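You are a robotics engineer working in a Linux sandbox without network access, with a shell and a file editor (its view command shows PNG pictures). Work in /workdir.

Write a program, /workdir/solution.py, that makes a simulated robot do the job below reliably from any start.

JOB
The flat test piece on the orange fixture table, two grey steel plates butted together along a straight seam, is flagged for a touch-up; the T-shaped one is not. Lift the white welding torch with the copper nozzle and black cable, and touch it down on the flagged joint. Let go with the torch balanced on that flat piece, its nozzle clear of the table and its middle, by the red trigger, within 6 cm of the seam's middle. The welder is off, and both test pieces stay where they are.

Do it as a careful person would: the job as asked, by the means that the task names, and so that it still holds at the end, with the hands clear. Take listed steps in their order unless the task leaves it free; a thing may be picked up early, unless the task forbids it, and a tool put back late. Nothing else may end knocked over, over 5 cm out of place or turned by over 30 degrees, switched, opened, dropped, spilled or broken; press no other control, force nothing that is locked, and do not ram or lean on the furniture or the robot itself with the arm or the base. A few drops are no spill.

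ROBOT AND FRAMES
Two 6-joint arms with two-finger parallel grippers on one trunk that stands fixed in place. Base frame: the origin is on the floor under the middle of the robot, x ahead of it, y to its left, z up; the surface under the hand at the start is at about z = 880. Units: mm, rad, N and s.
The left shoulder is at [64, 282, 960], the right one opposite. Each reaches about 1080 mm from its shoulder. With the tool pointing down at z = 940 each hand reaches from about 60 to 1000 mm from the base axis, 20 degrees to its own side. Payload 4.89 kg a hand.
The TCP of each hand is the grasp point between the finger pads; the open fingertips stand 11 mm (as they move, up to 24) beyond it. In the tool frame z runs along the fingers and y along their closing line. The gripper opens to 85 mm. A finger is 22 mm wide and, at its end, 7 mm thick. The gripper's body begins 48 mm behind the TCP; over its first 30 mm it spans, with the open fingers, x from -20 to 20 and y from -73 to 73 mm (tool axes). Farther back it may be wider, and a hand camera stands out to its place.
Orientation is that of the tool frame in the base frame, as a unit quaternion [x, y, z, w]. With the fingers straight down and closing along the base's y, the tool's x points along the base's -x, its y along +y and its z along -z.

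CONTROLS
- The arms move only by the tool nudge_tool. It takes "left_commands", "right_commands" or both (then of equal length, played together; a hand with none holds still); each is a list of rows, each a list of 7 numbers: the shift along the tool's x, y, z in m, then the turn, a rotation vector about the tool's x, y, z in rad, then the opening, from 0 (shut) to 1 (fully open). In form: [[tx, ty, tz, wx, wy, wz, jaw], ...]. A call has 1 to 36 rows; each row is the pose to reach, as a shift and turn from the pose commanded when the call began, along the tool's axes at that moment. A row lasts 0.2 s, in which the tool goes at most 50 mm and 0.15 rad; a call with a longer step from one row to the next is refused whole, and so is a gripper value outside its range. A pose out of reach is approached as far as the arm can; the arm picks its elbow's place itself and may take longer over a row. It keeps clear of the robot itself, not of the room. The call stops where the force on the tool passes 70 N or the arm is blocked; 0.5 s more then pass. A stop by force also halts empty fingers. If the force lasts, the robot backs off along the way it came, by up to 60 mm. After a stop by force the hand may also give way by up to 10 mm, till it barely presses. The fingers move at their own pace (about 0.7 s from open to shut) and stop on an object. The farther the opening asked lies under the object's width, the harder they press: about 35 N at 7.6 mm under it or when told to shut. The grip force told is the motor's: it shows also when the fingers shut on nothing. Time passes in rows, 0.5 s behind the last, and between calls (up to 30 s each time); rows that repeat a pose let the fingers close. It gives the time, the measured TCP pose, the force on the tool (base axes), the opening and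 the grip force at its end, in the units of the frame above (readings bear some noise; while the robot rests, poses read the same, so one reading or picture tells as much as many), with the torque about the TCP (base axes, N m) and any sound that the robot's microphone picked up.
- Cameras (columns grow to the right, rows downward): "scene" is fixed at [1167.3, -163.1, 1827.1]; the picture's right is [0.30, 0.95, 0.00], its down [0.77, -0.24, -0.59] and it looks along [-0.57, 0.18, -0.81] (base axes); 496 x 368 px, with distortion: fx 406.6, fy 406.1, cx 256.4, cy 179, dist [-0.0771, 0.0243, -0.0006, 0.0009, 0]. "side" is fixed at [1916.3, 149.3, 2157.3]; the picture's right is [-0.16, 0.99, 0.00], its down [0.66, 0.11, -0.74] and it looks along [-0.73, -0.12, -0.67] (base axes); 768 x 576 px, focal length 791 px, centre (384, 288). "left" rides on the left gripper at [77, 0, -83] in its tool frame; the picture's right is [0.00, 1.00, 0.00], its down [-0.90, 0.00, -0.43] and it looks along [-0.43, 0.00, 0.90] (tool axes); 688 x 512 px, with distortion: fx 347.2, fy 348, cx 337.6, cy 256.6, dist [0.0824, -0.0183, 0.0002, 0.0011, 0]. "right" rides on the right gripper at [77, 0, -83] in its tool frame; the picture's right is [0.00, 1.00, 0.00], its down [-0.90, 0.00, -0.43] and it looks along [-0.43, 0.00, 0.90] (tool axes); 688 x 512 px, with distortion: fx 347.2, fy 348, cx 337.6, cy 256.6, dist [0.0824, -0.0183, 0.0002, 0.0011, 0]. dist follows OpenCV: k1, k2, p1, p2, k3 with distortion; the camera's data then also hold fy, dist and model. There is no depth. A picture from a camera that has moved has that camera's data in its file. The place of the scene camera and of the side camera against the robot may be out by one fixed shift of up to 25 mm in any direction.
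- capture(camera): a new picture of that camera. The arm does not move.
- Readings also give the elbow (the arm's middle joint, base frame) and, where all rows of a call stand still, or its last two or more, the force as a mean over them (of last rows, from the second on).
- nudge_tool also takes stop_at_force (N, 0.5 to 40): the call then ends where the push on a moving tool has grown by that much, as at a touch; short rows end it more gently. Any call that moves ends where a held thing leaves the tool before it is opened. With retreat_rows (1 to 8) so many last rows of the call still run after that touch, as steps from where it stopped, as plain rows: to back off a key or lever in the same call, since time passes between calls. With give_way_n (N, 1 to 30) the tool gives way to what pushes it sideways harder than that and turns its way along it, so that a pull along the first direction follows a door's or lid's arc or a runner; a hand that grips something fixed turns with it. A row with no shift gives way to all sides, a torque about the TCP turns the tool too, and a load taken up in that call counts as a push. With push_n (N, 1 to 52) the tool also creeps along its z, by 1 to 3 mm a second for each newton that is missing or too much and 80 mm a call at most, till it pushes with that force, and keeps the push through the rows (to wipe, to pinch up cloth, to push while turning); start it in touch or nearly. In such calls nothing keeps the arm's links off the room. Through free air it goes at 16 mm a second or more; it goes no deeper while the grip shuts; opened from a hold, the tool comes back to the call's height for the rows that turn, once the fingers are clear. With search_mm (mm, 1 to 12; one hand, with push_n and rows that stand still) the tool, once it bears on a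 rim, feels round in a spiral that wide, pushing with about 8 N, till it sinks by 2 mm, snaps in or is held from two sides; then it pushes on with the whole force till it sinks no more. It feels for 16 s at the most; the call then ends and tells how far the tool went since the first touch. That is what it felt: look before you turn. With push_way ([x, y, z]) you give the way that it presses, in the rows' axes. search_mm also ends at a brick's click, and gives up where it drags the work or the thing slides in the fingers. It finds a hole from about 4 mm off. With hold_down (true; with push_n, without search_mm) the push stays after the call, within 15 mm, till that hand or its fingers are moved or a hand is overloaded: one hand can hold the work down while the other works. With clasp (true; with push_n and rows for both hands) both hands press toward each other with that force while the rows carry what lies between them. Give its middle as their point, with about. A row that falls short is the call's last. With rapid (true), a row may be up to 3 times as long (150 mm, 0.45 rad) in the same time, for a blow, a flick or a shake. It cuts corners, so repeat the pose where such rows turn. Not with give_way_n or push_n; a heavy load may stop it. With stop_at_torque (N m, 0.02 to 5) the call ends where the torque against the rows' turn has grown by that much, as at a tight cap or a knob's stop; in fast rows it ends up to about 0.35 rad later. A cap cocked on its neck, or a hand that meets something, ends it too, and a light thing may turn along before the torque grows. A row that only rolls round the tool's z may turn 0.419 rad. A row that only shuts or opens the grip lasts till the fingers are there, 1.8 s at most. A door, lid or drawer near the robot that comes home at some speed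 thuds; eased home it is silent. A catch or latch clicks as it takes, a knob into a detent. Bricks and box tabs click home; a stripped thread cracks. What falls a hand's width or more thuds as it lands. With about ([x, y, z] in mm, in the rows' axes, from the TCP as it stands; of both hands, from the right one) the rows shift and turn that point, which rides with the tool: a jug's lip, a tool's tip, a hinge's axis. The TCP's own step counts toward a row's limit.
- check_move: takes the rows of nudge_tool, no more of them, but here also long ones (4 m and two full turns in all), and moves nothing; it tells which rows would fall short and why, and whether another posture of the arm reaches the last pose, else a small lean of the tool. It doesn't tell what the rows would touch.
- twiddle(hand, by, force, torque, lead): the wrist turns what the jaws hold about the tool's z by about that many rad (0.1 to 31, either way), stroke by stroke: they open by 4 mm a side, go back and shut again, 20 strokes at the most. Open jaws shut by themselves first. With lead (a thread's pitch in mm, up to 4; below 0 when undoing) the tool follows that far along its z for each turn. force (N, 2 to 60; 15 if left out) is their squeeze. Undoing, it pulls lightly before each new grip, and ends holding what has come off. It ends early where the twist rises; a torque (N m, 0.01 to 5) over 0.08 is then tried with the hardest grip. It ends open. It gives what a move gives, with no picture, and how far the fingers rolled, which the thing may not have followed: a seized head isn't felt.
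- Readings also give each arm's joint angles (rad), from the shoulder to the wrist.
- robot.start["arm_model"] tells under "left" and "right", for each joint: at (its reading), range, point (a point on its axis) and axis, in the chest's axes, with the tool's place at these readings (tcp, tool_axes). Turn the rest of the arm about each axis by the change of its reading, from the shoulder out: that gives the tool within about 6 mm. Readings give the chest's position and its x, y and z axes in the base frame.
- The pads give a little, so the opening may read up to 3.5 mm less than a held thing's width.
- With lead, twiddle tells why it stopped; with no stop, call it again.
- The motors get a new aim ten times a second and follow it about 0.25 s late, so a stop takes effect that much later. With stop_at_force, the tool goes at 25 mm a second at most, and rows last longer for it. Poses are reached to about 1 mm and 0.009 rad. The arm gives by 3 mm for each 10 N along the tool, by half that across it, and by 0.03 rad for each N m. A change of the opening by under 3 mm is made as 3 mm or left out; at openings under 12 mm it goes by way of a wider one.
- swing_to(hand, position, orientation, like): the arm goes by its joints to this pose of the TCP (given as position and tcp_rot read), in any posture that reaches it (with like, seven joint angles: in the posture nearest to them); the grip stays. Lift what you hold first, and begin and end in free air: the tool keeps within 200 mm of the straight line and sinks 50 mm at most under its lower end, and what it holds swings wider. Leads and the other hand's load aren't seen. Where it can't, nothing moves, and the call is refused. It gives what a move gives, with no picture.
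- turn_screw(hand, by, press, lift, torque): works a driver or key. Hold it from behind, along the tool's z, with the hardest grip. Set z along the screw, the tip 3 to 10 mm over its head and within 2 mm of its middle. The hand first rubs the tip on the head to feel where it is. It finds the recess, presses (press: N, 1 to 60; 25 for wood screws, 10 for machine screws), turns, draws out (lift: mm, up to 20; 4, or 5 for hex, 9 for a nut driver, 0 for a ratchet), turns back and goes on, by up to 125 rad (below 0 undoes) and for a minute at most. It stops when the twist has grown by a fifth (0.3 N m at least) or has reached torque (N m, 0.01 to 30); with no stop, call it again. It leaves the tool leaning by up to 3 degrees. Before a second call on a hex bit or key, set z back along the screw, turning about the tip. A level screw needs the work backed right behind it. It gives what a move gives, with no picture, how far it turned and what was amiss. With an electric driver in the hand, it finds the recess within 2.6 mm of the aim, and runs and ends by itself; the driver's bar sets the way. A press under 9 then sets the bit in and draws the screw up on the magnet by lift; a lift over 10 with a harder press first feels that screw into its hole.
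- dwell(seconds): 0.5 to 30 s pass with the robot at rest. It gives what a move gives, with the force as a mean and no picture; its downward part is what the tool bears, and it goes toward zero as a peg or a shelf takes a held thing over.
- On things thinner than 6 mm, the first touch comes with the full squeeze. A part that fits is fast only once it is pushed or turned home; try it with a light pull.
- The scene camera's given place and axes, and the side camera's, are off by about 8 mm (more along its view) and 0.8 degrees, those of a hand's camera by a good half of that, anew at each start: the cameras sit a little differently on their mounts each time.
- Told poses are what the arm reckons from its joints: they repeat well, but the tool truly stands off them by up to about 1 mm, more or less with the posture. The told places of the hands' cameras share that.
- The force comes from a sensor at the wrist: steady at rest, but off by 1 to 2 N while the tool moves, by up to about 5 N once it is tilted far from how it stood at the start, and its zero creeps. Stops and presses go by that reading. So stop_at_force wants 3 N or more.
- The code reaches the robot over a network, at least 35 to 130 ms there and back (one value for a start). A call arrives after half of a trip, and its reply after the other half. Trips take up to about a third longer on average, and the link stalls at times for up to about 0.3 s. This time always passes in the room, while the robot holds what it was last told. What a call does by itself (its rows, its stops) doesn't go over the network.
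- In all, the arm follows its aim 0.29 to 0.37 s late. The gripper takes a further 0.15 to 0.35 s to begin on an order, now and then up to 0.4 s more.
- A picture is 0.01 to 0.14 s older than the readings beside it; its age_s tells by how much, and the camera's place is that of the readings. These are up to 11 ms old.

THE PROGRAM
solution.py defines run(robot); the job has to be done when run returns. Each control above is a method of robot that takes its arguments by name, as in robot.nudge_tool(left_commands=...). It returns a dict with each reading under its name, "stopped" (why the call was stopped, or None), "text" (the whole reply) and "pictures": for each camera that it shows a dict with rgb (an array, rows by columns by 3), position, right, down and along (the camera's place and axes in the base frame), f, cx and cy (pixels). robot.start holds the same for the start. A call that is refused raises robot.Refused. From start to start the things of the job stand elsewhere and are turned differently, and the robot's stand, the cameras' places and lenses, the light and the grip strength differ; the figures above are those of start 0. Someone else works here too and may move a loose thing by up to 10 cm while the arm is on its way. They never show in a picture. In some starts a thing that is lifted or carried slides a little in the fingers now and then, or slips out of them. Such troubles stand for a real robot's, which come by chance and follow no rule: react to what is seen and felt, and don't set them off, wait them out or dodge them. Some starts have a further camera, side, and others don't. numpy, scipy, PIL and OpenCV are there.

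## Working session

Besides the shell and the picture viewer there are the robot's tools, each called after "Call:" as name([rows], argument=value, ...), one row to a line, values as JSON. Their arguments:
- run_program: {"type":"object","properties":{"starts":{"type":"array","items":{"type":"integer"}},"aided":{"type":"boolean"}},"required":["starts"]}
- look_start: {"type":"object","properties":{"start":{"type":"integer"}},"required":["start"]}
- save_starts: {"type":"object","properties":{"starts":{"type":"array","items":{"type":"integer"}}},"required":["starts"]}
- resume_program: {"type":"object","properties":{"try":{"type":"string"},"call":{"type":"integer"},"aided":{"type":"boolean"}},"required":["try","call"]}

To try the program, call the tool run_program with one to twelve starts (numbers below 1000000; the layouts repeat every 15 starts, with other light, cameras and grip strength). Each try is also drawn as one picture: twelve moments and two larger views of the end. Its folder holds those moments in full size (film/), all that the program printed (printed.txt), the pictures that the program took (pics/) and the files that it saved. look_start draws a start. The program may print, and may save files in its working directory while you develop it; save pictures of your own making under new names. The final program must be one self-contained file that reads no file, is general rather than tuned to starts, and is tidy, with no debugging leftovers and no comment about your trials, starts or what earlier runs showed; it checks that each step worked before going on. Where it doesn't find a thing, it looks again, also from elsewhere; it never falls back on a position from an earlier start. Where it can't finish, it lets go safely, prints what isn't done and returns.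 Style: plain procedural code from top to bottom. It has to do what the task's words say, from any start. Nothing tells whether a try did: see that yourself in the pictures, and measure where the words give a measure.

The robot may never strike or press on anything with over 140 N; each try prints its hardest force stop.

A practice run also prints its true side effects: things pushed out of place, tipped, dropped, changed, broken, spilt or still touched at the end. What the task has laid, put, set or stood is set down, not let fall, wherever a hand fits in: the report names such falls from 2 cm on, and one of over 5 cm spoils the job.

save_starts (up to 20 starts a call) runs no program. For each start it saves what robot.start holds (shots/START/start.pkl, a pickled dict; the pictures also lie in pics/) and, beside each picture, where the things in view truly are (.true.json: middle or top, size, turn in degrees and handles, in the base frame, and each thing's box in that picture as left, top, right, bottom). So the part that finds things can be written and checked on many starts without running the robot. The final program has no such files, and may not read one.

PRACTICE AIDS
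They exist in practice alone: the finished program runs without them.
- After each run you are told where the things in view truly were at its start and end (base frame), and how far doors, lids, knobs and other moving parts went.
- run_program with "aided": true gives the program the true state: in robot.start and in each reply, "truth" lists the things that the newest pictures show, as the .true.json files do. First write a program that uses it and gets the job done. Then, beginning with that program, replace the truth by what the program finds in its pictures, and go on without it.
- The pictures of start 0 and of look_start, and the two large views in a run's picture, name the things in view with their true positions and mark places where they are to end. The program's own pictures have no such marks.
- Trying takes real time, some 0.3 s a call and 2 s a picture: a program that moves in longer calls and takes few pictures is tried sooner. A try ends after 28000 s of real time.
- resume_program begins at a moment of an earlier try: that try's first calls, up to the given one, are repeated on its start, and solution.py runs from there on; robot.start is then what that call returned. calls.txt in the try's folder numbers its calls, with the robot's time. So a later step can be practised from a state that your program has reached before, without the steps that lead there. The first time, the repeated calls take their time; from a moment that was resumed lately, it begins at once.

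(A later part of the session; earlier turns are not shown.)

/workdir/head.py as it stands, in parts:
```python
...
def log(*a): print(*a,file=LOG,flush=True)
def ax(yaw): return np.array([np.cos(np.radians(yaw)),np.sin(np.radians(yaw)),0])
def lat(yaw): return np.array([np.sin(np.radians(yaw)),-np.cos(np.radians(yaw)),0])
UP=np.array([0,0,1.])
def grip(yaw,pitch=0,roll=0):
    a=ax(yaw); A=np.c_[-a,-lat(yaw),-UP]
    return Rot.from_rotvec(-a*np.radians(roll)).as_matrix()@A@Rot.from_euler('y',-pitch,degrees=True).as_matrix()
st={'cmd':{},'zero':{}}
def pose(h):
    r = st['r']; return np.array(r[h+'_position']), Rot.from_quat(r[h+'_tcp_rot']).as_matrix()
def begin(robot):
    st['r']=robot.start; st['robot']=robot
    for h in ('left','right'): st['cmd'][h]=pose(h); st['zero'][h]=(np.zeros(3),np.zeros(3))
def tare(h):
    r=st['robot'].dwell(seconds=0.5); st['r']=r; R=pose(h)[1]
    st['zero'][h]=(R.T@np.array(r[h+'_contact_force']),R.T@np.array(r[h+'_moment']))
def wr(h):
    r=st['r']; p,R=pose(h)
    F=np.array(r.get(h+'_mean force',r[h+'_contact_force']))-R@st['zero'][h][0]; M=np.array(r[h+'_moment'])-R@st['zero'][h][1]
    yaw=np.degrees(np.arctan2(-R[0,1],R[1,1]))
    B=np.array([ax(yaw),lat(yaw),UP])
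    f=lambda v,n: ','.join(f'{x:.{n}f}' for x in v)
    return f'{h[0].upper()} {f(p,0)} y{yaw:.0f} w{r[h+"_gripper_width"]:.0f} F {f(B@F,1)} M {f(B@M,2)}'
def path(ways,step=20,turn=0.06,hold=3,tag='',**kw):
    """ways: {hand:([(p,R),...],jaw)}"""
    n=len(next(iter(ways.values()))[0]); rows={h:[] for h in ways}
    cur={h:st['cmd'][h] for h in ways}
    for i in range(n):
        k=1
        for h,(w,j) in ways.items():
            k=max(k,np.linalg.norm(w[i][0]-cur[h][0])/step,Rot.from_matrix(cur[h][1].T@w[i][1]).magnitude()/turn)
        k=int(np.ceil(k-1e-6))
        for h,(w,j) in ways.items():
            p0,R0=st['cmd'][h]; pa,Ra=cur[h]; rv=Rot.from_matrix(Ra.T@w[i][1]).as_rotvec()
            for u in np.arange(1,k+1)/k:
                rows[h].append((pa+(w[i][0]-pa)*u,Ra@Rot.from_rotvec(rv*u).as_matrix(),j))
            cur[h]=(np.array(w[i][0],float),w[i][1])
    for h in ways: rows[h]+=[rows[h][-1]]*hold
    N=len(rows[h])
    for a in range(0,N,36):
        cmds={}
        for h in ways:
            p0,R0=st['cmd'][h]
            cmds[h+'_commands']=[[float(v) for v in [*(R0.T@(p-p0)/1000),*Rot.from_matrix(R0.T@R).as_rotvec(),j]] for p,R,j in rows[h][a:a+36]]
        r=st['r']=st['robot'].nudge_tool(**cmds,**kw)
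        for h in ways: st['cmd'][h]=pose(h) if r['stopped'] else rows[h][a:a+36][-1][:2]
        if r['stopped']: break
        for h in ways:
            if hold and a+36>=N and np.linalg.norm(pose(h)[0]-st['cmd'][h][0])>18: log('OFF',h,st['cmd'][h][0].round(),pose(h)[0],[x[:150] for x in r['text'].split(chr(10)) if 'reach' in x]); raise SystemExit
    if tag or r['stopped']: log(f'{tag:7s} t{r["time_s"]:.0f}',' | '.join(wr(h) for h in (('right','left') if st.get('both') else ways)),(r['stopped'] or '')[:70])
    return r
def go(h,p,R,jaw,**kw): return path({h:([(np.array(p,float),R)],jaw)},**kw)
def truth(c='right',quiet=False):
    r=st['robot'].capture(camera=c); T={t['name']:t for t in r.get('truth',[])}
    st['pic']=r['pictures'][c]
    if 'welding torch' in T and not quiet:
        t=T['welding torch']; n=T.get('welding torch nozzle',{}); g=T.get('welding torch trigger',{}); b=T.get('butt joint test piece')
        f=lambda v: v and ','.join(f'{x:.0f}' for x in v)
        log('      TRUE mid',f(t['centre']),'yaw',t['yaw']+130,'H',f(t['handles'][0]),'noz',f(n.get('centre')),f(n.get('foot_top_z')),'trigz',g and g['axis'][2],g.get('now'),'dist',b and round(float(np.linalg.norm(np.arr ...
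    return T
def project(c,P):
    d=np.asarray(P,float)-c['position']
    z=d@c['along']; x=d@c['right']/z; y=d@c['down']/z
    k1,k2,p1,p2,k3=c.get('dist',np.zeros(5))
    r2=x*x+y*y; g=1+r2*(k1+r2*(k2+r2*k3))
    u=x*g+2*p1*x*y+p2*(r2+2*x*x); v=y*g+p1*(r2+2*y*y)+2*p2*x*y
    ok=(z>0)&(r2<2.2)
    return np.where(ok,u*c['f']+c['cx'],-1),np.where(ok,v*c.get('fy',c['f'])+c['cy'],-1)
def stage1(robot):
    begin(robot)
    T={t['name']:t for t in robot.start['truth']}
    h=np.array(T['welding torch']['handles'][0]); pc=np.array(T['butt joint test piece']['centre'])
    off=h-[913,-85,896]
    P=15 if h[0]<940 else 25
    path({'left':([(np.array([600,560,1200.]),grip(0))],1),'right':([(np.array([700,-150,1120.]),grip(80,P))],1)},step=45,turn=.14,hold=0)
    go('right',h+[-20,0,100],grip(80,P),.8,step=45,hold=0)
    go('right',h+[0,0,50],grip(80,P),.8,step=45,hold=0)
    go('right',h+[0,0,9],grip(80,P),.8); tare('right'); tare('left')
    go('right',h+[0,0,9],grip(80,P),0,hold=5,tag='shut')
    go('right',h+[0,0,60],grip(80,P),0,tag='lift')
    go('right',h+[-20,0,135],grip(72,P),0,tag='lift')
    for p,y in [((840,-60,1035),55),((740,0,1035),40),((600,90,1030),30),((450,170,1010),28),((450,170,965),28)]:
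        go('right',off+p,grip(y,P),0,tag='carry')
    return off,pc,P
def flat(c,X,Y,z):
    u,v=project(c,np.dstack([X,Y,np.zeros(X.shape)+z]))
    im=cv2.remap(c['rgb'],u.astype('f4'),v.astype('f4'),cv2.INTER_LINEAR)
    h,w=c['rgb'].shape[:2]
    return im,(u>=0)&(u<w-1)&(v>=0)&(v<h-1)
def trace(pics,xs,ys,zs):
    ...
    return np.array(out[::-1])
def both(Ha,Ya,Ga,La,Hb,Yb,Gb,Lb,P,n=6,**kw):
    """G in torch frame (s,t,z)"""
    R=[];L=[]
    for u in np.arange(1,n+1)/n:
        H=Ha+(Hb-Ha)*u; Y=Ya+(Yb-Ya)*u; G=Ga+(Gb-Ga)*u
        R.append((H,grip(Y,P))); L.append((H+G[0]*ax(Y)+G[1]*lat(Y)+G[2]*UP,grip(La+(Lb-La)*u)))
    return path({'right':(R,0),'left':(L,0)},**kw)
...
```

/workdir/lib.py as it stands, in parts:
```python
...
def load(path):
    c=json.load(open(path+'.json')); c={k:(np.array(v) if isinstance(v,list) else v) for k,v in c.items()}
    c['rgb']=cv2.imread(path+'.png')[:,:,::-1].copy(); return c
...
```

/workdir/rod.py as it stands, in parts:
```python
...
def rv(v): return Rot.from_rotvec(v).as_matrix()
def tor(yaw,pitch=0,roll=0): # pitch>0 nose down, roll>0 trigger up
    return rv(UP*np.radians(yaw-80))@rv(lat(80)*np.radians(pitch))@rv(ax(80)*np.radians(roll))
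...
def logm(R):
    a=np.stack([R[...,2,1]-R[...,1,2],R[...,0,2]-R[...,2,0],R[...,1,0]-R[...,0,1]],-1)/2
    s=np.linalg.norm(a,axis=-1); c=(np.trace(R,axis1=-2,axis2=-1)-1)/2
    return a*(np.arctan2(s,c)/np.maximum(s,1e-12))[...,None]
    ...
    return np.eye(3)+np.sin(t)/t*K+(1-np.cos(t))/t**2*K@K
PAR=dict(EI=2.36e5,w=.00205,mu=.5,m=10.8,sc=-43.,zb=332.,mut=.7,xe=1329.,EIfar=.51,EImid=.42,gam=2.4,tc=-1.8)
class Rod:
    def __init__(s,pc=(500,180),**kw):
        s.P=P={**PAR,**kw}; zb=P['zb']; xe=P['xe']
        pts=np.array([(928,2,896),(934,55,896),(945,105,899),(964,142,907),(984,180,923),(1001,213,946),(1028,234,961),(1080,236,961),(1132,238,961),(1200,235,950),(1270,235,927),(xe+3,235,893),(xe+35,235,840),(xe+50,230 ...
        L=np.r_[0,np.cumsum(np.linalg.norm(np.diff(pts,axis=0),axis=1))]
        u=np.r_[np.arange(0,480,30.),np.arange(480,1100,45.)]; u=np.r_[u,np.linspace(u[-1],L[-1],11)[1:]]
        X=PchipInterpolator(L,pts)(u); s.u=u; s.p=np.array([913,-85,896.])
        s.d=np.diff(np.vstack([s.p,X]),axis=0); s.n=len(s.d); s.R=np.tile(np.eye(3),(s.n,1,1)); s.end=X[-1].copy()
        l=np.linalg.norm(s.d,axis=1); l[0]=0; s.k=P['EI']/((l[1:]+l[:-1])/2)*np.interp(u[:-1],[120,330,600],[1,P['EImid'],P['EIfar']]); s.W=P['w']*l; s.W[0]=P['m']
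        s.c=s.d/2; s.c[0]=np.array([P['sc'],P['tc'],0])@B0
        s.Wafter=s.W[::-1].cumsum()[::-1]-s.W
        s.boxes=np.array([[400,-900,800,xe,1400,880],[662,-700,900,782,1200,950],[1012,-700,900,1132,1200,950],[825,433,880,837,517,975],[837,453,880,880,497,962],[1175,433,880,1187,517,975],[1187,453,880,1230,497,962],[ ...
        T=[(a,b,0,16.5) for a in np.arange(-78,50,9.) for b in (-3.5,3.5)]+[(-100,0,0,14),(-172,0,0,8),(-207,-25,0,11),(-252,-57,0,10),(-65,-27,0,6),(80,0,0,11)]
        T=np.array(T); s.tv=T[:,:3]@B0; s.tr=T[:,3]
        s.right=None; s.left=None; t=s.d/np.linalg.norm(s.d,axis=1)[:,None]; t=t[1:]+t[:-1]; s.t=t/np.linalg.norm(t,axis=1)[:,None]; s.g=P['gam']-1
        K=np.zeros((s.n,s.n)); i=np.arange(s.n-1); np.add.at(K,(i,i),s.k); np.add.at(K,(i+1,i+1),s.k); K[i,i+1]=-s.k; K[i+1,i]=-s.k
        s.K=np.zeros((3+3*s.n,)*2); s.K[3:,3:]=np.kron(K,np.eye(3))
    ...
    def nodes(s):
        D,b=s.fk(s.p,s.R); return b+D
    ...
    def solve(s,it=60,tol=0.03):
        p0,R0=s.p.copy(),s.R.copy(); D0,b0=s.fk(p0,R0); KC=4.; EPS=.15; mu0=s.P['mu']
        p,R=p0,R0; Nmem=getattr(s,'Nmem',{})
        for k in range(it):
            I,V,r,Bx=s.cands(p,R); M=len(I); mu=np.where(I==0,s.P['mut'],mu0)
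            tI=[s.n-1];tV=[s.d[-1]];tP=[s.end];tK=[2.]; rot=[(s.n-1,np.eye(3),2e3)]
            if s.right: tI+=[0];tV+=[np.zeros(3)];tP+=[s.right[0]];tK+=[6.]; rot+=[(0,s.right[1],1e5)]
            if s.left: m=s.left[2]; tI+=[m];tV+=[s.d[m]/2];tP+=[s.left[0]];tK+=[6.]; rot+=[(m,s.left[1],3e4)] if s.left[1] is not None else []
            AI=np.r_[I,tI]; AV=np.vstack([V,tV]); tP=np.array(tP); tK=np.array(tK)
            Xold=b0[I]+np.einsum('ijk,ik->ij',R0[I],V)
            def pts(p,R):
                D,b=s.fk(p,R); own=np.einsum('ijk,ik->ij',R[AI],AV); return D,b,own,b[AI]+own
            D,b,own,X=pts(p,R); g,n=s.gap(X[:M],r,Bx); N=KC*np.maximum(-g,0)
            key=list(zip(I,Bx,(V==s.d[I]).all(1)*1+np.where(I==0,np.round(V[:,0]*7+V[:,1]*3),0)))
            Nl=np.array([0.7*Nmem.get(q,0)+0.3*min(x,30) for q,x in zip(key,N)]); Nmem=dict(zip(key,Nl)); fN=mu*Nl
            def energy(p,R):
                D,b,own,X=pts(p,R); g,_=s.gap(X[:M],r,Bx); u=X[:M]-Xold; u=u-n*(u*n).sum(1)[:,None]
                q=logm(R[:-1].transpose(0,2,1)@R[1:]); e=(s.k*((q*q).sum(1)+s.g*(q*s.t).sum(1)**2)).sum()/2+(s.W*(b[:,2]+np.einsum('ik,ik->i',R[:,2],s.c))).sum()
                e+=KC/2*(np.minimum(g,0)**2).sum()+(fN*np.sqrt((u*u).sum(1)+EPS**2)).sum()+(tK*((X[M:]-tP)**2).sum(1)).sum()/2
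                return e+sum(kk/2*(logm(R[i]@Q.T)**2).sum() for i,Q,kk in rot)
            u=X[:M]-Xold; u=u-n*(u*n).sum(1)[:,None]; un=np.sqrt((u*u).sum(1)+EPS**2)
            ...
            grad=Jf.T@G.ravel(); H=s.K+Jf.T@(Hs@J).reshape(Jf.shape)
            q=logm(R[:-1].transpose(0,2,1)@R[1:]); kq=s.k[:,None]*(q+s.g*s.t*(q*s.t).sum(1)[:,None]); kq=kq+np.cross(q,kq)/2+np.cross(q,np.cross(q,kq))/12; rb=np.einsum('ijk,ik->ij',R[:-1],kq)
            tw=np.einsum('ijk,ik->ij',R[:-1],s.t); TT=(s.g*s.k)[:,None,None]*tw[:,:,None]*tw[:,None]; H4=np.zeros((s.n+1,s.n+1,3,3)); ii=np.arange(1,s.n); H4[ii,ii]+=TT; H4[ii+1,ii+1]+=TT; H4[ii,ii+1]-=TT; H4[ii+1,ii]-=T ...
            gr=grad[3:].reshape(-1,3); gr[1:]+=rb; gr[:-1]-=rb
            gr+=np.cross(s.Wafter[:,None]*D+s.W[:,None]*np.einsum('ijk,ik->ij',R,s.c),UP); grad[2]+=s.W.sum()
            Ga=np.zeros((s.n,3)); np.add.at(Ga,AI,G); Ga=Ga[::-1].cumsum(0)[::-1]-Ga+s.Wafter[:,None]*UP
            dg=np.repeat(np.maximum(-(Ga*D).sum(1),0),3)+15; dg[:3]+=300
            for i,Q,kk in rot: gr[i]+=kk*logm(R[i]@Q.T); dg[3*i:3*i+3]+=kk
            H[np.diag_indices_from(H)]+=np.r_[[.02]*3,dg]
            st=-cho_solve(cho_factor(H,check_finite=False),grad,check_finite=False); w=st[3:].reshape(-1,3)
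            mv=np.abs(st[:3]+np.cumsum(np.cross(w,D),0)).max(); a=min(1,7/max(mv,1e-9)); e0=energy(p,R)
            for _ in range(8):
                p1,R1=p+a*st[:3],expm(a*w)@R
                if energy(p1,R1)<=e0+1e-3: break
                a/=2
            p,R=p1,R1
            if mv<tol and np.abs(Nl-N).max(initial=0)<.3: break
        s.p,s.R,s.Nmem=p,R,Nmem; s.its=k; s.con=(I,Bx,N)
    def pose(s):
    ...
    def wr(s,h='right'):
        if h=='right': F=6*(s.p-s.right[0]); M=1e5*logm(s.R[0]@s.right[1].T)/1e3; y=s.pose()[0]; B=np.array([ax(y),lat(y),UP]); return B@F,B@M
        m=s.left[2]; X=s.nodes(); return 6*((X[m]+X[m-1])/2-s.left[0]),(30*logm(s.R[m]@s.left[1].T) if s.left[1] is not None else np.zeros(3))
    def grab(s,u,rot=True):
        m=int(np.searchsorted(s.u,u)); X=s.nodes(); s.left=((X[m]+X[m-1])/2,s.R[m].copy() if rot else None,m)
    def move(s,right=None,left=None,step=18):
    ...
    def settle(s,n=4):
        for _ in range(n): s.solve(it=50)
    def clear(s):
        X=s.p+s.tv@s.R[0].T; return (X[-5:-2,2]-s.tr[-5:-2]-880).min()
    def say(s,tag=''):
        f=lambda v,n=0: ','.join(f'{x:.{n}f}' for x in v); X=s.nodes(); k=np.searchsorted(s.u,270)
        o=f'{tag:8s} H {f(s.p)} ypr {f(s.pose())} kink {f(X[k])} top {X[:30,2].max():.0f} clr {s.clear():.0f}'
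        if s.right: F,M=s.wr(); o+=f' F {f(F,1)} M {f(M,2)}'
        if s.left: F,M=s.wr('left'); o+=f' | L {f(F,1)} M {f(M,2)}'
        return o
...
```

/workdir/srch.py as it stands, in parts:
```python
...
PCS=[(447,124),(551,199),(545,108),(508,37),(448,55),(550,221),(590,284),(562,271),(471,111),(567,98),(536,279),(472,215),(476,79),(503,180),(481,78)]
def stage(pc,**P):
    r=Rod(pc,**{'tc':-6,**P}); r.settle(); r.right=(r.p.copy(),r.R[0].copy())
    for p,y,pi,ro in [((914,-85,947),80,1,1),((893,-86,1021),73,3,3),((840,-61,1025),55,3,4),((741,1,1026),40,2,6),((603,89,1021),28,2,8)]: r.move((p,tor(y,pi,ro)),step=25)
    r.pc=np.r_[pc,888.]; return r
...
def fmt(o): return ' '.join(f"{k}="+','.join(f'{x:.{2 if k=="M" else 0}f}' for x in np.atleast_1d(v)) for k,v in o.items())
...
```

View /tmp/m.png

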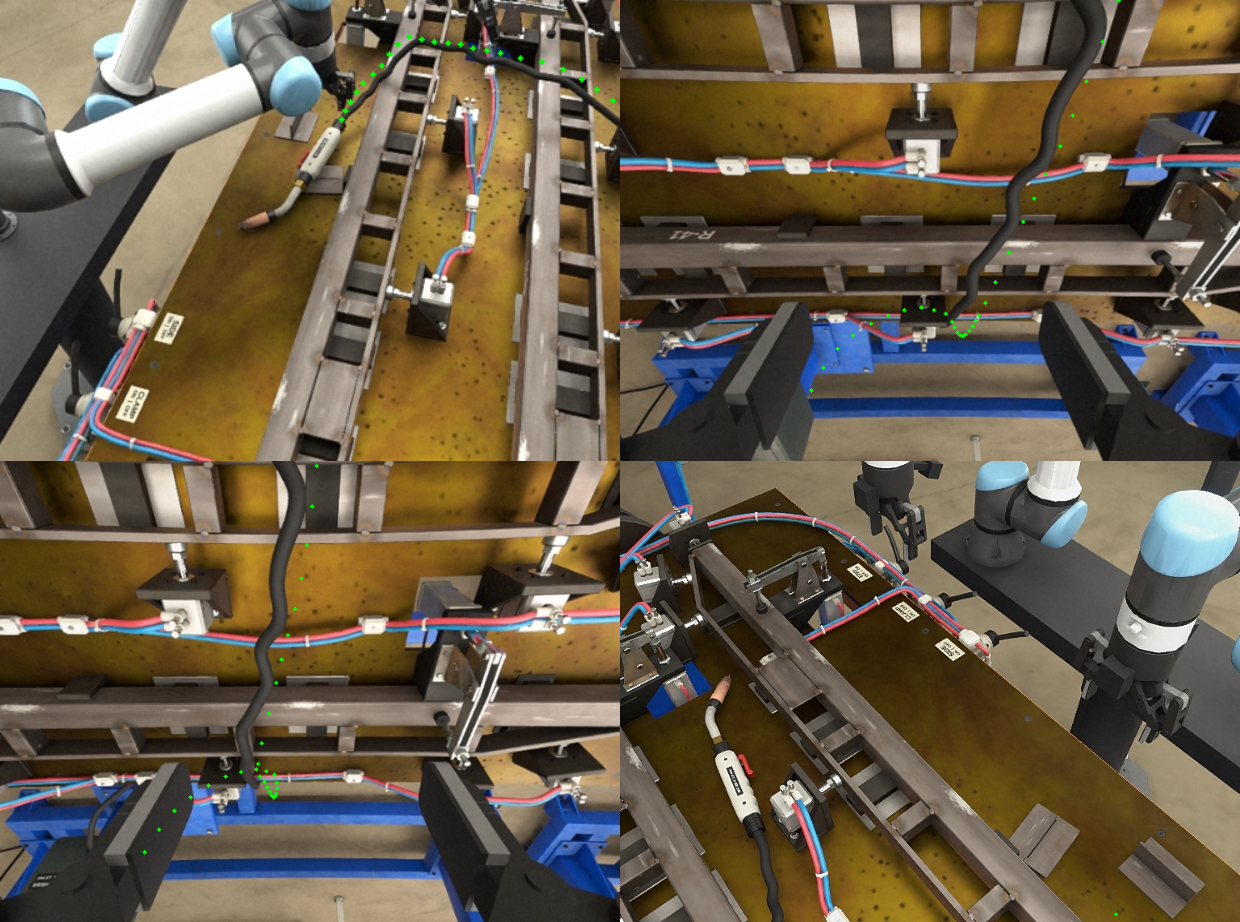

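```bash
cd /workdir; cat > virt.py <<'E'
from srch import *
def margins(r):
    out=[]
    for d in ([-12,0],[0,-10]):
        q=copy.deepcopy(r); q.c[0]=q.c[0]+np.r_[d,0]@B0; q.settle(5); out.append(q.clear())
    return np.array(out)
def virt(a):
    r,L,ye,tw,dY,tt=a
    r=copy.deepcopy(r); pc=r.pc; Y=np.degrees(np.arccos((641-pc[0]+tt+8)/355))+dY; sc=-62
    H=pc-sc*ax(Y)-tt*lat(Y); H[2]=975
    r.move(((420,180,975),tor(27,7,8)),step=25); r.grab(480); Q=r.left[1]
    K=H+tor(Y)@r.d[:10].sum(0); G=K+195*ax(10); G[2]=1070; o=np.array([-100,60,0])
    r.move((H+o,tor(Y,5,6)),(G+o,rv(UP*np.radians(25))@Q),step=25); r.left=None
    X=r.nodes(); i=np.argmax(X[:,0]>1250); r.grab(r.u[i]-1,rot=False); g=r.left[0].copy()
    r.move(None,((g[0],g[1],1030),None),step=25); r.move(None,((g[0],ye,1030),None),step=25);r.move(None,((g[0],ye,930),None),step=25); r.left=None; r.settle(2)
    if tw:
        r.grab(600); Q=r.left[1]; g=r.left[0].copy(); H[2]=940
        r.move((H,tor(Y,2,4)),(K+[300,130,0]-[0,0,K[2]-985],rv(np.array([1.,0,0])*np.radians(tw))@Q),step=25); r.left=None; r.settle(3)
    H[2]=930; r.move((H,tor(Y,2,3))); H[2]=904.5; r.move((H.copy(),tor(Y,0,3))); F,M=r.wr(); r.right=None; r.settle(6)
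    I,Bx,N=r.con; X=r.nodes(); i=np.argmax(X[:,0]>1329)
    return fmt(dict(L=L,ye=ye,tw=tw,dY=dY,tt=tt,clr=r.clear(),mg=margins(r),ypr=r.pose(),F=F,M=M,kink=X[9],top=X[X[:30,2].argmax()],beam=N[(I>0)&(Bx==1)].sum(),y=np.interp(1329,X[i-1:i+1,0],X[i-1:i+1,1])))
if __name__=='__main__':
    from multiprocessing import Pool
    with Pool(2) as p:
        for L in (6,2):
            r=stage(PCS[L],tc=-8)
            for s in p.map(virt,[(r,L,ye,tw,3,-8) for ye in (150,300,400,560,700,800) for tw in (0,-70)]): print(s)
E
time python3 virt.py
```

```text
L=6 ye=150 tw=0 dY=3 tt=-8 clr=-0 mg=-1,-1 ypr=84,4,-2 F=0,-0,4 M=-0.24,1.32,-0.34 kink=725,622,1028 top=999,508,1067 beam=4 y=456
L=6 ye=150 tw=-70 dY=3 tt=-8 clr=-0 mg=-0,-1 ypr=83,5,1 F=0,1,4 M=-0.11,1.38,-0.40 kink=727,629,1024 top=1018,557,1047 beam=5 y=543
L=6 ye=300 tw=0 dY=3 tt=-8 clr=-0 mg=-1,-1 ypr=84,4,-2 F=0,-0,4 M=-0.24,1.30,-0.34 kink=724,623,1028 top=1000,511,1067 beam=4 y=463
L=6 ye=300 tw=-70 dY=3 tt=-8 clr=-0 mg=-0,-1 ypr=83,5,1 F=0,1,4 M=-0.11,1.38,-0.41 kink=727,629,1024 top=1018,557,1047 beam=5 y=543
L=6 ye=400 tw=0 dY=3 tt=-8 clr=-0 mg=-1,-1 ypr=84,4,-2 F=0,0,4 M=-0.23,1.30,-0.34 kink=724,624,1027 top=1002,518,1065 beam=4 y=476
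L=6 ye=400 tw=-70 dY=3 tt=-8 clr=-0 mg=-0,-1 ypr=83,5,1 F=0,1,4 M=-0.11,1.37,-0.40 kink=727,630,1024 top=1018,558,1046 beam=5 y=545
L=6 ye=560 tw=0 dY=3 tt=-8 clr=-0 mg=-0,-1 ypr=84,4,-1 F=1,0,3 M=-0.19,1.24,-0.32 kink=722,629,1025 top=1007,541,1057 beam=4 y=515
L=6 ye=560 tw=-70 dY=3 tt=-8 clr=-0 mg=-0,-1 ypr=83,5,2 F=1,1,4 M=-0.09,1.43,-0.43 kink=728,629,1024 top=1020,562,1043 beam=5 y=551
L=6 ye=700 tw=0 dY=3 tt=-8 clr=-0 mg=-0,-1 ypr=84,4,-1 F=1,0,3 M=-0.16,1.24,-0.33 kink=722,631,1024 top=1011,554,1052 beam=4 y=536
L=6 ye=700 tw=-70 dY=3 tt=-8 clr=-0 mg=-0,-1 ypr=83,5,2 F=1,1,4 M=-0.08,1.41,-0.42 kink=727,631,1023 top=1021,568,1042 beam=5 y=561
L=6 ye=800 tw=0 dY=3 tt=-8 clr=-0 mg=-0,-1 ypr=84,4,-0 F=1,0,3 M=-0.15,1.25,-0.33 kink=722,631,1023 top=1012,558,1050 beam=4 y=543
L=6 ye=800 tw=-70 dY=3 tt=-8 clr=-0 mg=-0,-0 ypr=83,5,2 F=1,1,4 M=-0.08,1.40,-0.42 kink=727,631,1023 top=1021,570,1042 beam=5 y=564
L=2 ye=150 tw=0 dY=3 tt=-8 clr=-0 mg=-0,-1 ypr=75,3,-4 F=0,1,2 M=-0.19,0.93,-0.50 kink=719,437,1024 top=999,340,1073 beam=4 y=348
L=2 ye=150 tw=-70 dY=3 tt=-8 clr=-0 mg=-0,-0 ypr=75,3,-3 F=1,2,2 M=-0.15,0.87,-0.48 kink=716,443,1022 top=1004,369,1065 beam=4 y=405
L=2 ye=300 tw=0 dY=3 tt=-8 clr=-0 mg=-0,-1 ypr=75,3,-4 F=0,1,2 M=-0.18,0.86,-0.47 kink=716,441,1022 top=999,354,1071 beam=4 y=377
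L=2 ye=300 tw=-70 dY=3 tt=-8 clr=-0 mg=-0,-0 ypr=75,3,-3 F=1,2,2 M=-0.14,0.85,-0.47 kink=715,444,1021 top=1004,375,1065 beam=3 y=416
L=2 ye=400 tw=0 dY=3 tt=-8 clr=-0 mg=-0,-0 ypr=75,3,-4 F=0,1,2 M=-0.16,0.82,-0.45 kink=713,445,1021 top=1002,373,1067 beam=3 y=414
L=2 ye=400 tw=-70 dY=3 tt=-8 clr=-0 mg=-0,-0 ypr=75,3,-4 F=1,1,1 M=-0.13,0.71,-0.32 kink=712,448,1019 top=1004,388,1060 beam=3 y=436
L=2 ye=560 tw=0 dY=3 tt=-8 clr=1 mg=-0,-0 ypr=75,3,-2 F=1,1,2 M=-0.08,0.77,-0.37 kink=712,450,1017 top=1008,406,1053 beam=3 y=471
L=2 ye=560 tw=-70 dY=3 tt=-8 clr=0 mg=-0,-0 ypr=74,5,1 F=2,3,3 M=-0.00,1.06,-0.61 kink=718,450,1020 top=1016,432,1056 beam=4 y=498
L=2 ye=700 tw=0 dY=3 tt=-8 clr=-0 mg=-0,-0 ypr=74,4,-1 F=1,2,2 M=-0.06,0.86,-0.46 kink=714,450,1019 top=1011,421,1059 beam=3 y=486
L=2 ye=700 tw=-70 dY=3 tt=-8 clr=0 mg=-0,-0 ypr=74,5,1 F=2,3,3 M=0.01,1.08,-0.62 kink=718,450,1019 top=1017,436,1055 beam=4 y=503
L=2 ye=800 tw=0 dY=3 tt=-8 clr=-0 mg=-0,-0 ypr=74,4,-1 F=1,2,2 M=-0.06,0.86,-0.47 kink=715,450,1019 top=1011,417,1060 beam=3 y=481
L=2 ye=800 tw=-70 dY=3 tt=-8 clr=0 mg=-0,-0 ypr=74,5,1 F=3,3,3 M=0.01,1.09,-0.63 kink=718,450,1019 top=1017,438,1055 beam=4 y=505
real	0m21.339s
user	0m40.275s
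sys	0m0.248s
```

```bash
cd /workdir; cp rod.py rod_old.py; python3 - <<'E'
s=open('rod.py').read()
s=s.replace("""tK+=[6.]; rot+=[(0,s.right[1],1e5)]""","""tK+=[6.]; hub+=[(0,s.right[1]@s.slip[0],B0,s.KR,s.TR,0)]""")
s=s.replace("""rot+=[(m,s.left[1],3e4)] if s.left[1] is not None else []""","""hub+=[(m,s.left[1]@s.slip[1],s.BL,s.KL,s.TL,1)] if s.left[1] is not None else []""")
s=s.replace("""rot=[(s.n-1,np.eye(3),2e3)]""","""rot=[(s.n-1,np.eye(3),s.P['ke'])]; hub=[]""")
s=s.replace("""                return e+sum(""","""                for i,Q,B,kk,tt,_ in hub:
                    a=np.abs(B@logm(Q.T@R[i])); c=np.minimum(a,tt/kk); e+=(kk*c*(a-c/2)).sum()
                return e+sum(""")
s=s.replace("""            H[np.diag_indices_from(H)]""","""            for i,Q,B,kk,tt,_ in hub:
                a=B@logm(Q.T@R[i]); A=R[i]@B.T; gr[i]+=A@np.clip(kk*a,-tt,tt); H[3+3*i:6+3*i,3+3*i:6+3*i]+=A*np.where(np.abs(kk*a)<tt,kk,.3*tt/(np.abs(a)+1e-9))@A.T
            H[np.diag_indices_from(H)]""")
s=s.replace("""        s.p,s.R,s.Nmem=p,R,Nmem;""","""        for i,Q,B,kk,tt,j in hub:
            a=B@logm(Q.T@R[i]); s.slip[j]=s.slip[j]@rv(B.T@(a-np.clip(a,-tt/kk,tt/kk))); s.Mg[j]=R[i]@B.T@np.clip(kk*a,-tt,tt)/1e3
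        s.p,s.R,s.Nmem=p,R,Nmem;""")
s=s.replace("""        s.right=None; s.left=None;""","""        s.slip=[np.eye(3),np.eye(3)]; s.Mg=[np.zeros(3)]*2; s.KR=np.array([6e3,1.5e4,2.5e4]); s.TR=np.array([P['ts'],P['tt'],1500.]); s.KL=np.array([6e3,1e4,1e4]); s.TL=np.array([P['ls'],P['lt'],1500.])
        s.right=None; s.left=None;""")
s=s.replace("M=1e5*logm(s.R[0]@s.right[1].T)/1e3;","M=s.Mg[0];").replace("(30*logm(s.R[m]@s.left[1].T) if","(s.Mg[1] if")
s=s.replace("""s.R[m].copy() if rot else None,m)""","""s.R[m].copy() if rot else None,m); s.slip[1]=np.eye(3)
        a=s.R[m]@s.d[m]; a/=np.linalg.norm(a); b=np.cross(a,UP); b/=np.linalg.norm(b); s.BL=np.array([a,b,np.cross(b,a)])@s.R[m]""")
s=s.replace("gam=2.4,tc=-1.8)","gam=2.4,tc=-1.8,ke=2e3,ts=250.,tt=340.,ls=300.,lt=1000.)")
open('rod.py','w').write(s)
E
cat > rep14.py <<'E'
from rod import *
import lib,cv2,sys
def run14(P,verbose=True):
    r=Rod((590,284),**P); r.settle(); r.right=(r.p.copy(),r.R[0].copy())
    for p,y in [((913,-85,947),80),((893,-85,1022),72),((840,-65,1031),55),((741,-35,1031),40),((604,0,1021),31),((414,32,981),29)]: r.move((p,tor(y))); print(r.say())
    print(r.say('carry'),'<> 8.8,3.7,-11.5 M .14,.34,-.39')
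    X=r.nodes(); r.grab(np.interp(940,X[:25,0],r.u[:25])); Q=r.left[1]; dl=r.left[0]-[940,119,1005]; print(r.left[0],r.u[r.left[2]])
    for p,y,l,ly,s in [((447,219,985),57,(874,479,1105),12,'5.9,4.1,-9.6 M .07,.31,-.58 L 3.4,-9.6,-3.7'),((476,409,982),86,(744,778,1103),25,'90,23,10 0,1.3,-11.1 M -.11,.15,-.22 L 16,-12.8,-6.3'),((584,348,933),88,(849,723,985),26,'89,11,9 -2.6,-.9,-10.1 M -.02,-.32,-.08 L 3.4,0,3.6')]:
        r.move((p,tor(y)),(np.array(l)+dl*[1,0,0],rv(UP*np.radians(ly))@Q)); print(r.say(),'<>',s)
    r.left=None; r.settle(5); print(r.say('Lrel'),'<> -.9,3.3,-12.1 M .01,.28,-1.01')
    r.move(((584,350,908),tor(88))); print(r.say('down'))
    r.right=None; r.settle(6); print(r.say('free'),'<> 583,350,911 79,5,0')
    return r
if __name__=='__main__': run14({})
E
time python3 rep14.py
```

```text
         H 913,-85,945 ypr 80,0,1 kink 1040,234,986 top 986 clr 53 F 0.3,0.8,-12.1 M 0.12,0.10,-0.19
         H 893,-85,1020 ypr 72,-1,2 kink 1057,223,1034 top 1034 clr 132 F 0.6,0.8,-12.9 M 0.24,-0.15,-0.12
         H 840,-65,1029 ypr 55,-1,4 kink 1075,196,1039 top 1039 clr 142 F 0.6,0.3,-12.9 M 0.25,-0.18,0.08
         H 742,-35,1029 ypr 40,-1,3 kink 1034,165,1032 top 1032 clr 143 F 3.0,1.5,-13.4 M 0.23,-0.28,-0.08
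         H 606,0,1019 ypr 30,-2,3 kink 930,144,1016 top 1016 clr 137 F 9.2,4.2,-13.8 M 0.17,-0.26,-0.56
         H 416,32,979 ypr 27,-1,3 kink 746,158,997 top 999 clr 94 F 11.1,5.2,-12.5 M 0.15,0.01,-0.74
carry    H 416,32,979 ypr 27,-1,3 kink 746,158,997 top 999 clr 94 F 11.1,5.2,-12.5 M 0.15,0.01,-0.74 <> 8.8,3.7,-11.5 M .14,.34,-.39
[935.38450239 121.00599198 991.5960941 ] 480.0
         H 448,219,983 ypr 55,9,1 kink 678,467,1079 top 1106 clr 56 F 6.4,4.2,-9.7 M 0.09,0.33,-0.64 | L 0.5,-6.7,-3.8 M -0.16,-0.15,-0.47 <> 5.9,4.1,-9.6 M .07,.31,-.58 L 3.4,-9.6,-3.7
         H 476,409,980 ypr 86,9,0 kink 554,731,1082 top 1102 clr 53 F 0.3,0.7,-11.3 M -0.09,0.26,-0.14 | L 12.4,-8.3,-4.8 M -0.06,0.07,-1.12 <> 90,23,10 0,1.3,-11.1 M -.11,.15,-.22 L 16,-12.8,-6.3
         H 584,348,931 ypr 88,7,2 kink 655,682,992 top 1007 clr 13 F -1.4,-0.5,-13.4 M 0.06,-0.24,0.08 | L 3.3,-0.4,2.8 M -0.06,-0.18,-0.80 <> 89,11,9 -2.6,-.9,-10.1 M -.02,-.32,-.08 L 3.4,0,3.6
Lrel     H 584,348,931 ypr 86,10,2 kink 713,628,1050 top 1067 clr -0 F -0.1,2.9,-11.7 M 0.22,0.31,-0.84 <> -.9,3.3,-12.1 M .01,.28,-1.01
down     H 584,350,908 ypr 86,3,1 kink 708,639,1005 top 1047 clr 5 F -1.1,2.2,0.6 M 0.05,-0.36,-0.86
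free     H 589,349,907 ypr 82,2,-2 kink 706,642,1009 top 1046 clr 6 <> 583,350,911 79,5,0
real	0m2.663s
user	0m2.532s
sys	0m0.076s
```

```bash
cd /workdir; cat > s2.py <<'E'
from rod import *
import sys,pickle
from srch import PCS,fmt
def stage(pc,**P):
    r=Rod(pc,**P); r.settle(); r.right=(r.p.copy(),r.R[0].copy())
    for p,y in [((913,-85,947),80),((893,-85,1022),72),((840,-65,1031),55),((741,-35,1031),40),((604,0,1021),31),((414,32,981),29)]: r.move((p,tor(y)),step=25)
    r.pc=np.r_[pc,888.]; return r
def margins(r):
    out=[]
    for d in ([-14,0],[0,-10]):
        q=copy.deepcopy(r); q.c[0]=q.c[0]+np.r_[d,0]@B0; q.settle(4); out.append(q.clear())
    return np.array(out)
X1=np.array([1.,0,0]); Y1=np.array([0,1.,0])
def lay(r,q,v=False):
    r=copy.deepcopy(r); pc=r.pc; Y=np.degrees(np.arccos((641-pc[0]+q['tt']+8)/355))+q['dY']
    r.grab(q['u']); Q=r.left[1]; m=r.left[2]; l=(r.u[m]+r.u[m-1])/2-270
    a=Q@r.d[m]; ly0=np.degrees(np.arctan2(a[1],a[0]))
    def hand(y,p,t): return rv(UP*np.radians(y))@rv(-Y1*np.radians(p))@rv(X1*np.radians(t))@rv(-UP*np.radians(ly0))@Q
    H=pc-q['sc']*ax(Y)-q['tt']*lat(Y); K=H+340*ax(Y)+58*lat(Y); o=np.array([q['ox'],q['oy'],0])
    H[2]=q['zo']-60; G=K+l*.97*ax(q['phi']); G[2]=q['zo']
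    r.move((H+o,tor(Y)),(G+o,hand(q['phi']+q['lo'],0,0)),step=25); v and print(r.say('over'))
    pk=max(np.abs(r.wr()[1][2]),np.linalg.norm(r.wr('left')[0])/22,abs(r.wr('left')[1][2])/1.3,1.1+(np.linalg.norm((G+o)[:2]-[64,282])-960)/100)
    G=K+l*q['k']*ax(q['phi2']); G[2]=q['gz']+25; H[2]=930; L=hand(q['phi2']+q['ly'],q['lp'],q['tw'])
    r.move((H.copy(),tor(Y)),(G.copy(),L),step=25); H[2]=902.5; G[2]-=25
    r.move((H.copy(),tor(Y)),(G,L),step=15); v and print(r.say('down'),'G',G.round()); pk=max(pk,np.abs(r.wr()[1][2]))
    r.left=None; r.settle(3); F,M=r.wr(); v and print(r.say('Lrel')); pk=max(pk,abs(M[2]))
    r.right=None; r.settle(5)
    mid=r.p+r.R[0]@(np.array([-85.5,-29.6,0])@B0); I,Bx,N=r.con; X=r.nodes(); i=np.argmax(X[:,0]>1329)
    h=(r.p+r.tv@r.R[0].T)[:,2]-r.tr-880
    return dict(clr=r.clear(),mg=margins(r) if r.clear()>2 else np.zeros(2),low=h[:-5].min(),dist=np.linalg.norm(mid-pc),ypr=r.pose(),F=F,M=M,kink=X[9],top=X[X[:30,2].argmax()],beam=N[(I>0)&(Bx==1)].sum(),moved=np.linalg.norm(r.p-H),pk=pk*100,ye=np.interp(1329,X[i-1:i+1,0],X[i-1:i+1,1]))
RG=dict(dY=(-3,14),sc=(-85,-45),tt=(-28,0),u=(390,560),ox=(-160,0),oy=(-30,200),phi=(-10,45),lo=(-15,35),zo=(1040,1120),phi2=(-15,45),k=(.8,1.05),gz=(965,1060),ly=(-15,30),lp=(-15,25),tw=(-60,20))
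def score(o): return min(o['clr'],o['low']*2.5)*.3+o['mg'].min()*.4+o['mg'].mean()*.3-max(0,o['dist']-50)*.5-o['moved']*.1-max(0,o['pk']-115)*.2-max(0,o['ypr'][1])*.3
def ev(a):
    try: return lay(*a)
    except Exception as e: return None
if __name__=='__main__':
    from multiprocessing import Pool
    rng=np.random.default_rng(1)
    with Pool(2) as p:
        for L in map(int,sys.argv[1].split(',')):
            r=stage(PCS[L],tc=-8); K=list(RG); lo,hi=np.array([RG[k] for k in K]).T; al=[]; X=rng.random((80,len(K)))
            for g in range(int(sys.argv[2])):
                Q=[dict(zip(K,lo+(hi-lo)*x)) for x in X]; O=p.map(ev,[(r,q) for q in Q]); al+=[(score(o),x,q,o) for x,q,o in zip(X,Q,O) if o]
                al.sort(key=lambda a:-a[0]); X=np.clip([np.mean([al[rng.integers(10)][1] for _ in range(2)],0)+rng.normal(0,.14,len(K)) for _ in range(30)],0,1)
            print(L,PCS[L],'first',np.sort([a[0] for a in al])[::-1][[0,10,30,100]].round(1)); pickle.dump(al,open(f'/tmp/s2_{L}.pkl','wb'))
            for a in al[:3]: print(f'  {a[0]:.1f}',fmt({k:v*(100 if k=='k' else 1) for k,v in a[2].items()}),'->',fmt(a[3]),flush=True)
E
time python3 s2.py 6 10
```

```text
6 (590, 284) first [8.3 6.5 6.  4.9]
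  8.3 dY=4 sc=-85 tt=-25 u=421 ox=-24 oy=93 phi=12 lo=15 zo=1093 phi2=-8 k=100 gz=965 ly=9 lp=-3 tw=-1 -> clr=11 mg=9,7 low=5 dist=14 ypr=90,-1,-7 F=-2,-1,2 M=-0.14,-0.09,0.22 kink=685,683,985 top=977,625,1025 beam=5 moved=1 pk=101 ye=587
  7.0 dY=5 sc=-85 tt=-13 u=495 ox=-44 oy=72 phi=-1 lo=23 zo=1078 phi2=2 k=91 gz=965 ly=25 lp=8 tw=13 -> clr=10 mg=9,5 low=4 dist=19 ypr=87,-2,-11 F=-3,1,2 M=-0.17,-0.13,0.21 kink=680,684,982 top=970,630,1037 beam=4 moved=0 pk=100 ye=594
  6.9 dY=2 sc=-85 tt=-12 u=459 ox=-34 oy=37 phi=18 lo=16 zo=1088 phi2=2 k=89 gz=966 ly=16 lp=4 tw=-0 -> clr=10 mg=9,5 low=4 dist=19 ypr=88,-2,-11 F=-2,-2,1 M=-0.20,-0.14,0.44 kink=680,685,982 top=970,632,1037 beam=4 moved=2 pk=97 ye=596
real	3m43.275s
user	7m2.656s
sys	0m0.804s
```

```bash
cd /workdir; cp head.py head_old.py; python3 - <<'E'
s=open('head_old.py').read()
a=s.index("def stage1(robot):"); b=s.index("def flat("); c=s.index("def both(")
base=s[:a]+s[b:c]
base=base.replace("st={'cmd':{},'zero':{}}","st={'cmd':{},'zero':{}}; REC=[]\ndef save(): pickle.dump(REC,open('rec.pkl','wb'))")
base=base.replace("    if tag or r['stopped']: log(","    REC.append(dict(ways=ways,tag=tag,hold=hold,stopped=r['stopped'],pose={h:pose(h) for h in st['cmd']},W={h:wrench(h) for h in st['cmd']},width={h:r[h+'_gripper_width'] for h in st['cmd']})); save()\n    if tag and st.get('auto'): truth('scene',1)\n    if tag or r['stopped']: log(")
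base=base.replace("""(r['stopped'] or '')[:70])""","""(r['stopped'] or '')[:70],REC[-1].get('say',''))""")
a=base.index("def truth("); b=base.index("def project(")
base=base[:a]+'''def wrench(h):
    r=st['r']; R=pose(h)[1]
    return np.array(r.get(h+'_mean force',r[h+'_contact_force']))-R@st['zero'][h][0],np.array(r[h+'_moment'])-R@st['zero'][h][1]
def force(h): return wrench(h)[0]
def truth(c='right',quiet=False):
    r=st['robot'].capture(camera=c); T={t['name']:t for t in r.get('truth',[])}
    st['pic']=r['pictures'][c]
    if all('welding torch'+k in T for k in ('',' nozzle',' trigger')):
        t=T['welding torch']; H=np.array(t['handles'][0],float); N=np.array(T['welding torch nozzle']['centre'],float); g=T['welding torch trigger']
        A=np.array([[-228,-40,0],[-85.5,-29.6,0],[0,300,0.]]); Bv=np.array([N-H,np.array(t['centre'])-H,300*np.array(g['axis'])*np.sign(np.array(g['axis'])@lat(t['yaw']+130))])
        Q=Rot.align_vectors(Bv,A*[1,-1,1],weights=[1,.01,1])[0].as_matrix(); a=Q[:,0]; l=-Q[:,1]
        ypr=np.degrees([np.arctan2(a[1],a[0]),np.arcsin(a[2]),-np.arcsin(l[2])]); clr=(H-252*a-57*l)[2]-890
        say=f'T {H[0]:.0f},{H[1]:.0f},{H[2]:.0f} ypr {ypr[0]:.0f},{ypr[1]:.1f},{ypr[2]:.0f} clr {clr:.0f} nz {N[2]:.0f}'
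        if 'butt joint test piece' in T and H[2]<915: say+=f" d {np.linalg.norm(np.array(t['centre'])-T['butt joint test piece']['centre']-[0,0,7]):.0f}"
        if REC: REC[-1].update(H=H,ypr=ypr,say=say); save()
        if not quiet: log('       ',say)
    return T
'''+base[b:]
base+='''
def lgrip(yaw,up=0,tw=0,LP=24): return Rot.from_rotvec(ax(yaw)*np.radians(tw)).as_matrix()@grip(yaw,LP+up)
def shed():
    p,R=st['cmd']['left']
    go('left',p,R,1,hold=5,tag='Lopen')
    d=0
    for i in range(6):
        f=force('left')@R[:,1]
        if abs(f)<1.2: break
        d=np.sign(f); p=p+R[:,1]*d*22
        go('left',p,R,1,tag='Lside')
    if d: p=p+R[:,1]*d*25; go('left',p,R,1)
    for dz in (25,30,60):
        p=p+[0,0,dz]; go('left',p,R,1,tag='Lup' if dz==60 else '')
        if np.linalg.norm(force('left'))>4: break
def stage1(robot):
    begin(robot)
    T={t['name']:t for t in robot.start['truth']}
    h=np.array(T['welding torch']['handles'][0]); pc=np.array(T['butt joint test piece']['centre'])
    off=h-[913,-85,896]; h=h-5*ax(80)
    P=15 if h[0]<940 else 25
    path({'left':([(np.array([650,480,1200.]),grip(0))],1),'right':([(np.array([700,-150,1120.]),grip(80,P))],1)},step=45,turn=.14,hold=0)
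    path({'right':([(h+[-20,0,100],grip(80,P)),(h+[0,0,50],grip(80,P))],.8)},step=45,hold=0)
    go('right',h+[0,0,9],grip(80,P),.8); tare('right'); st['auto']=1
    go('right',h+[0,0,9],grip(80,P),0,hold=5,tag='shut'); REC[-1].update(off=off,pc=pc)
    W=[(h+[0,0,60],grip(80,P)),(h+[-20,0,135],grip(72,P))]+[(off+p,grip(y,P)) for p,y in [((840,-65,1040),55),((740,-35,1040),40),((600,0,1030),31),((410-off[0],30,990),29)]]
    path({'right':(W,0)},tag='carry')
    return off,pc,P
def stage2(off,l=200,LP=24):
    H=st['cmd']['right'][0]; xg=H[0]+330+l; yg=off[1]+185; pics=[]
    for dy in (80,-30):
        go('left',[xg-90,yg+dy,1140],grip(0,LP),1,step=45,turn=.14); truth('left',1); pics.append(st['pic'])
    C=trace(pics,np.arange(xg-120,xg+41,4.),np.arange(yg-110,yg+110,2.),np.arange(960,1090,3.))
    k=np.abs(C[:,0]-xg)<=30; fy=np.polyfit(C[k,0]-xg,C[k,1],1); fz=np.polyfit(C[k,0]-xg,C[k,2],1)
    ly=np.degrees(np.arctan(fy[0])); G=np.array([xg,fy[1],fz[1]+4]); log('cable',G.round(),round(ly),round(np.degrees(np.arctan(fz[0]))),C[:,3].mean().round(2)); REC[-1]['cable']=C
    R=grip(ly,LP); go('left',G-70*R[:,2],R,.7,step=40,hold=0); go('left',G,R,.7); tare('left'); st['both']=1; go('left',G,R,0,hold=5,tag='grip')
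    return G,ly
def press(target=3,n=6):
    for i in range(n):
        p,R=st['cmd']['right']; f=force('right')[2]
        if abs(f-target)<2.5: break
        go('right',p-UP*np.clip((target-f)*.45,-6,6),R,0,tag='press')
def lay(off,pc,P,G0,ly0,l,q):
    Y=np.degrees(np.arccos((641-(pc-off)[0]+q['tt']+8)/355))+q['dY']; H0=st['cmd']['right'][0]; Y0=29
    H=pc-(q['sc']+5)*ax(Y)-q['tt']*lat(Y); K=H+345*ax(Y)+58*lat(Y); o=np.array([q['ox'],q['oy'],0])
    H[2]=q['zo']-51; G=K+l*.97*ax(q['phi']); G[2]=q['zo']+4; Hs=[];Ls=[]; K0=H0+345*ax(Y0)+58*lat(Y0); err=G0-K0-l*ax(ly0)
    for u in (.17,.33,.5,.67,.83,1):
        Hu=H0+(H+o-H0)*u; Hu[2]=H0[2]+(H[2]-H0[2])*min(1,2.5*u); Yu=Y0+(Y-Y0)*u; ph=ly0+(q['phi']-ly0)*u
        Gu=Hu+345*ax(Yu)+58*lat(Yu)+l*(1-.03*u)*ax(ph)+err*(1-u); Gu[2]=G0[2]+(G[2]-G0[2])*min(1,2.5*u)
        Hs.append((Hu,grip(Yu,P))); Ls.append((Gu,lgrip(ly0+(q['phi']+q['lo']-ly0)*u)))
    path({'right':(Hs[:3],0),'left':(Ls[:3],0)},tag='half'); path({'right':(Hs[3:],0),'left':(Ls[3:],0)},tag='over')
    G=K+l*q['k']*ax(q['phi2']); G[2]=q['gz']+4+25; H[2]=945; L=lgrip(q['phi2']+q['ly'],q['lp'],q['tw'])
    path({'right':([(H.copy(),grip(Y,P))],0),'left':([(G.copy(),L)],0)},tag='above'); H[2]=922; G[2]-=25
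    path({'right':([(H.copy(),grip(Y,P))],0),'left':([(G,L)],0)},tag='down'); press()
def letgo():
    p,R=st['cmd']['right']; p=pose('right')[0]; st['both']=0
    go('right',p,R,.52,hold=5,tag='Ropen'); go('right',p,R,.85,hold=2); go('right',p+[0,0,120],R,.85); st['robot'].dwell(seconds=10); truth()
def survey(off):
    for y in (480,630):
        go('left',off+[800,y,1280],grip(0,10),1,step=45); truth('left',1)
'''
open('head.py','w').write(base)
E
cat head.py > solution.py; cat >> solution.py <<'E'
def run(robot):
    off,pc,P=stage1(robot); l=175
    G,ly=stage2(off,l)
    lay(off,pc,P,G,ly,l,dict(dY=4,sc=-82,tt=-18,ox=-50,oy=90,phi=12,lo=15,zo=1090,phi2=-2,k=.95,gz=966,ly=14,lp=0,tw=0))
    shed(); letgo(); survey(off)
E
python3 -c "import ast;ast.parse(open('solution.py').read())"; python3 -c "
import json
T=json.load(open('shots/6/pics/000_scene.true.json'))
for t in (T if isinstance(T,list) else T['things']):
    if 'torch' in t['name']: print(t)"
```

```text
{'name': 'welding torch', 'centre': [869.0, -214.0, 896.0], 'size': [190.0, 33.0, 310.0], 'yaw': -50.0, 'tilt': 90, 'foot_top_z': [880.0, 913.0], 'handles': [[913.0, -135.0, 896.0]], 'box': [330, 259, 381, 374]}
{'name': 'welding torch nozzle', 'centre': [834.0, -353.0, 896.0], 'size': [23.0, 23.0, 56.0], 'yaw': -50.0, 'tilt': 90, 'foot_top_z': [885.0, 908.0]}
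```

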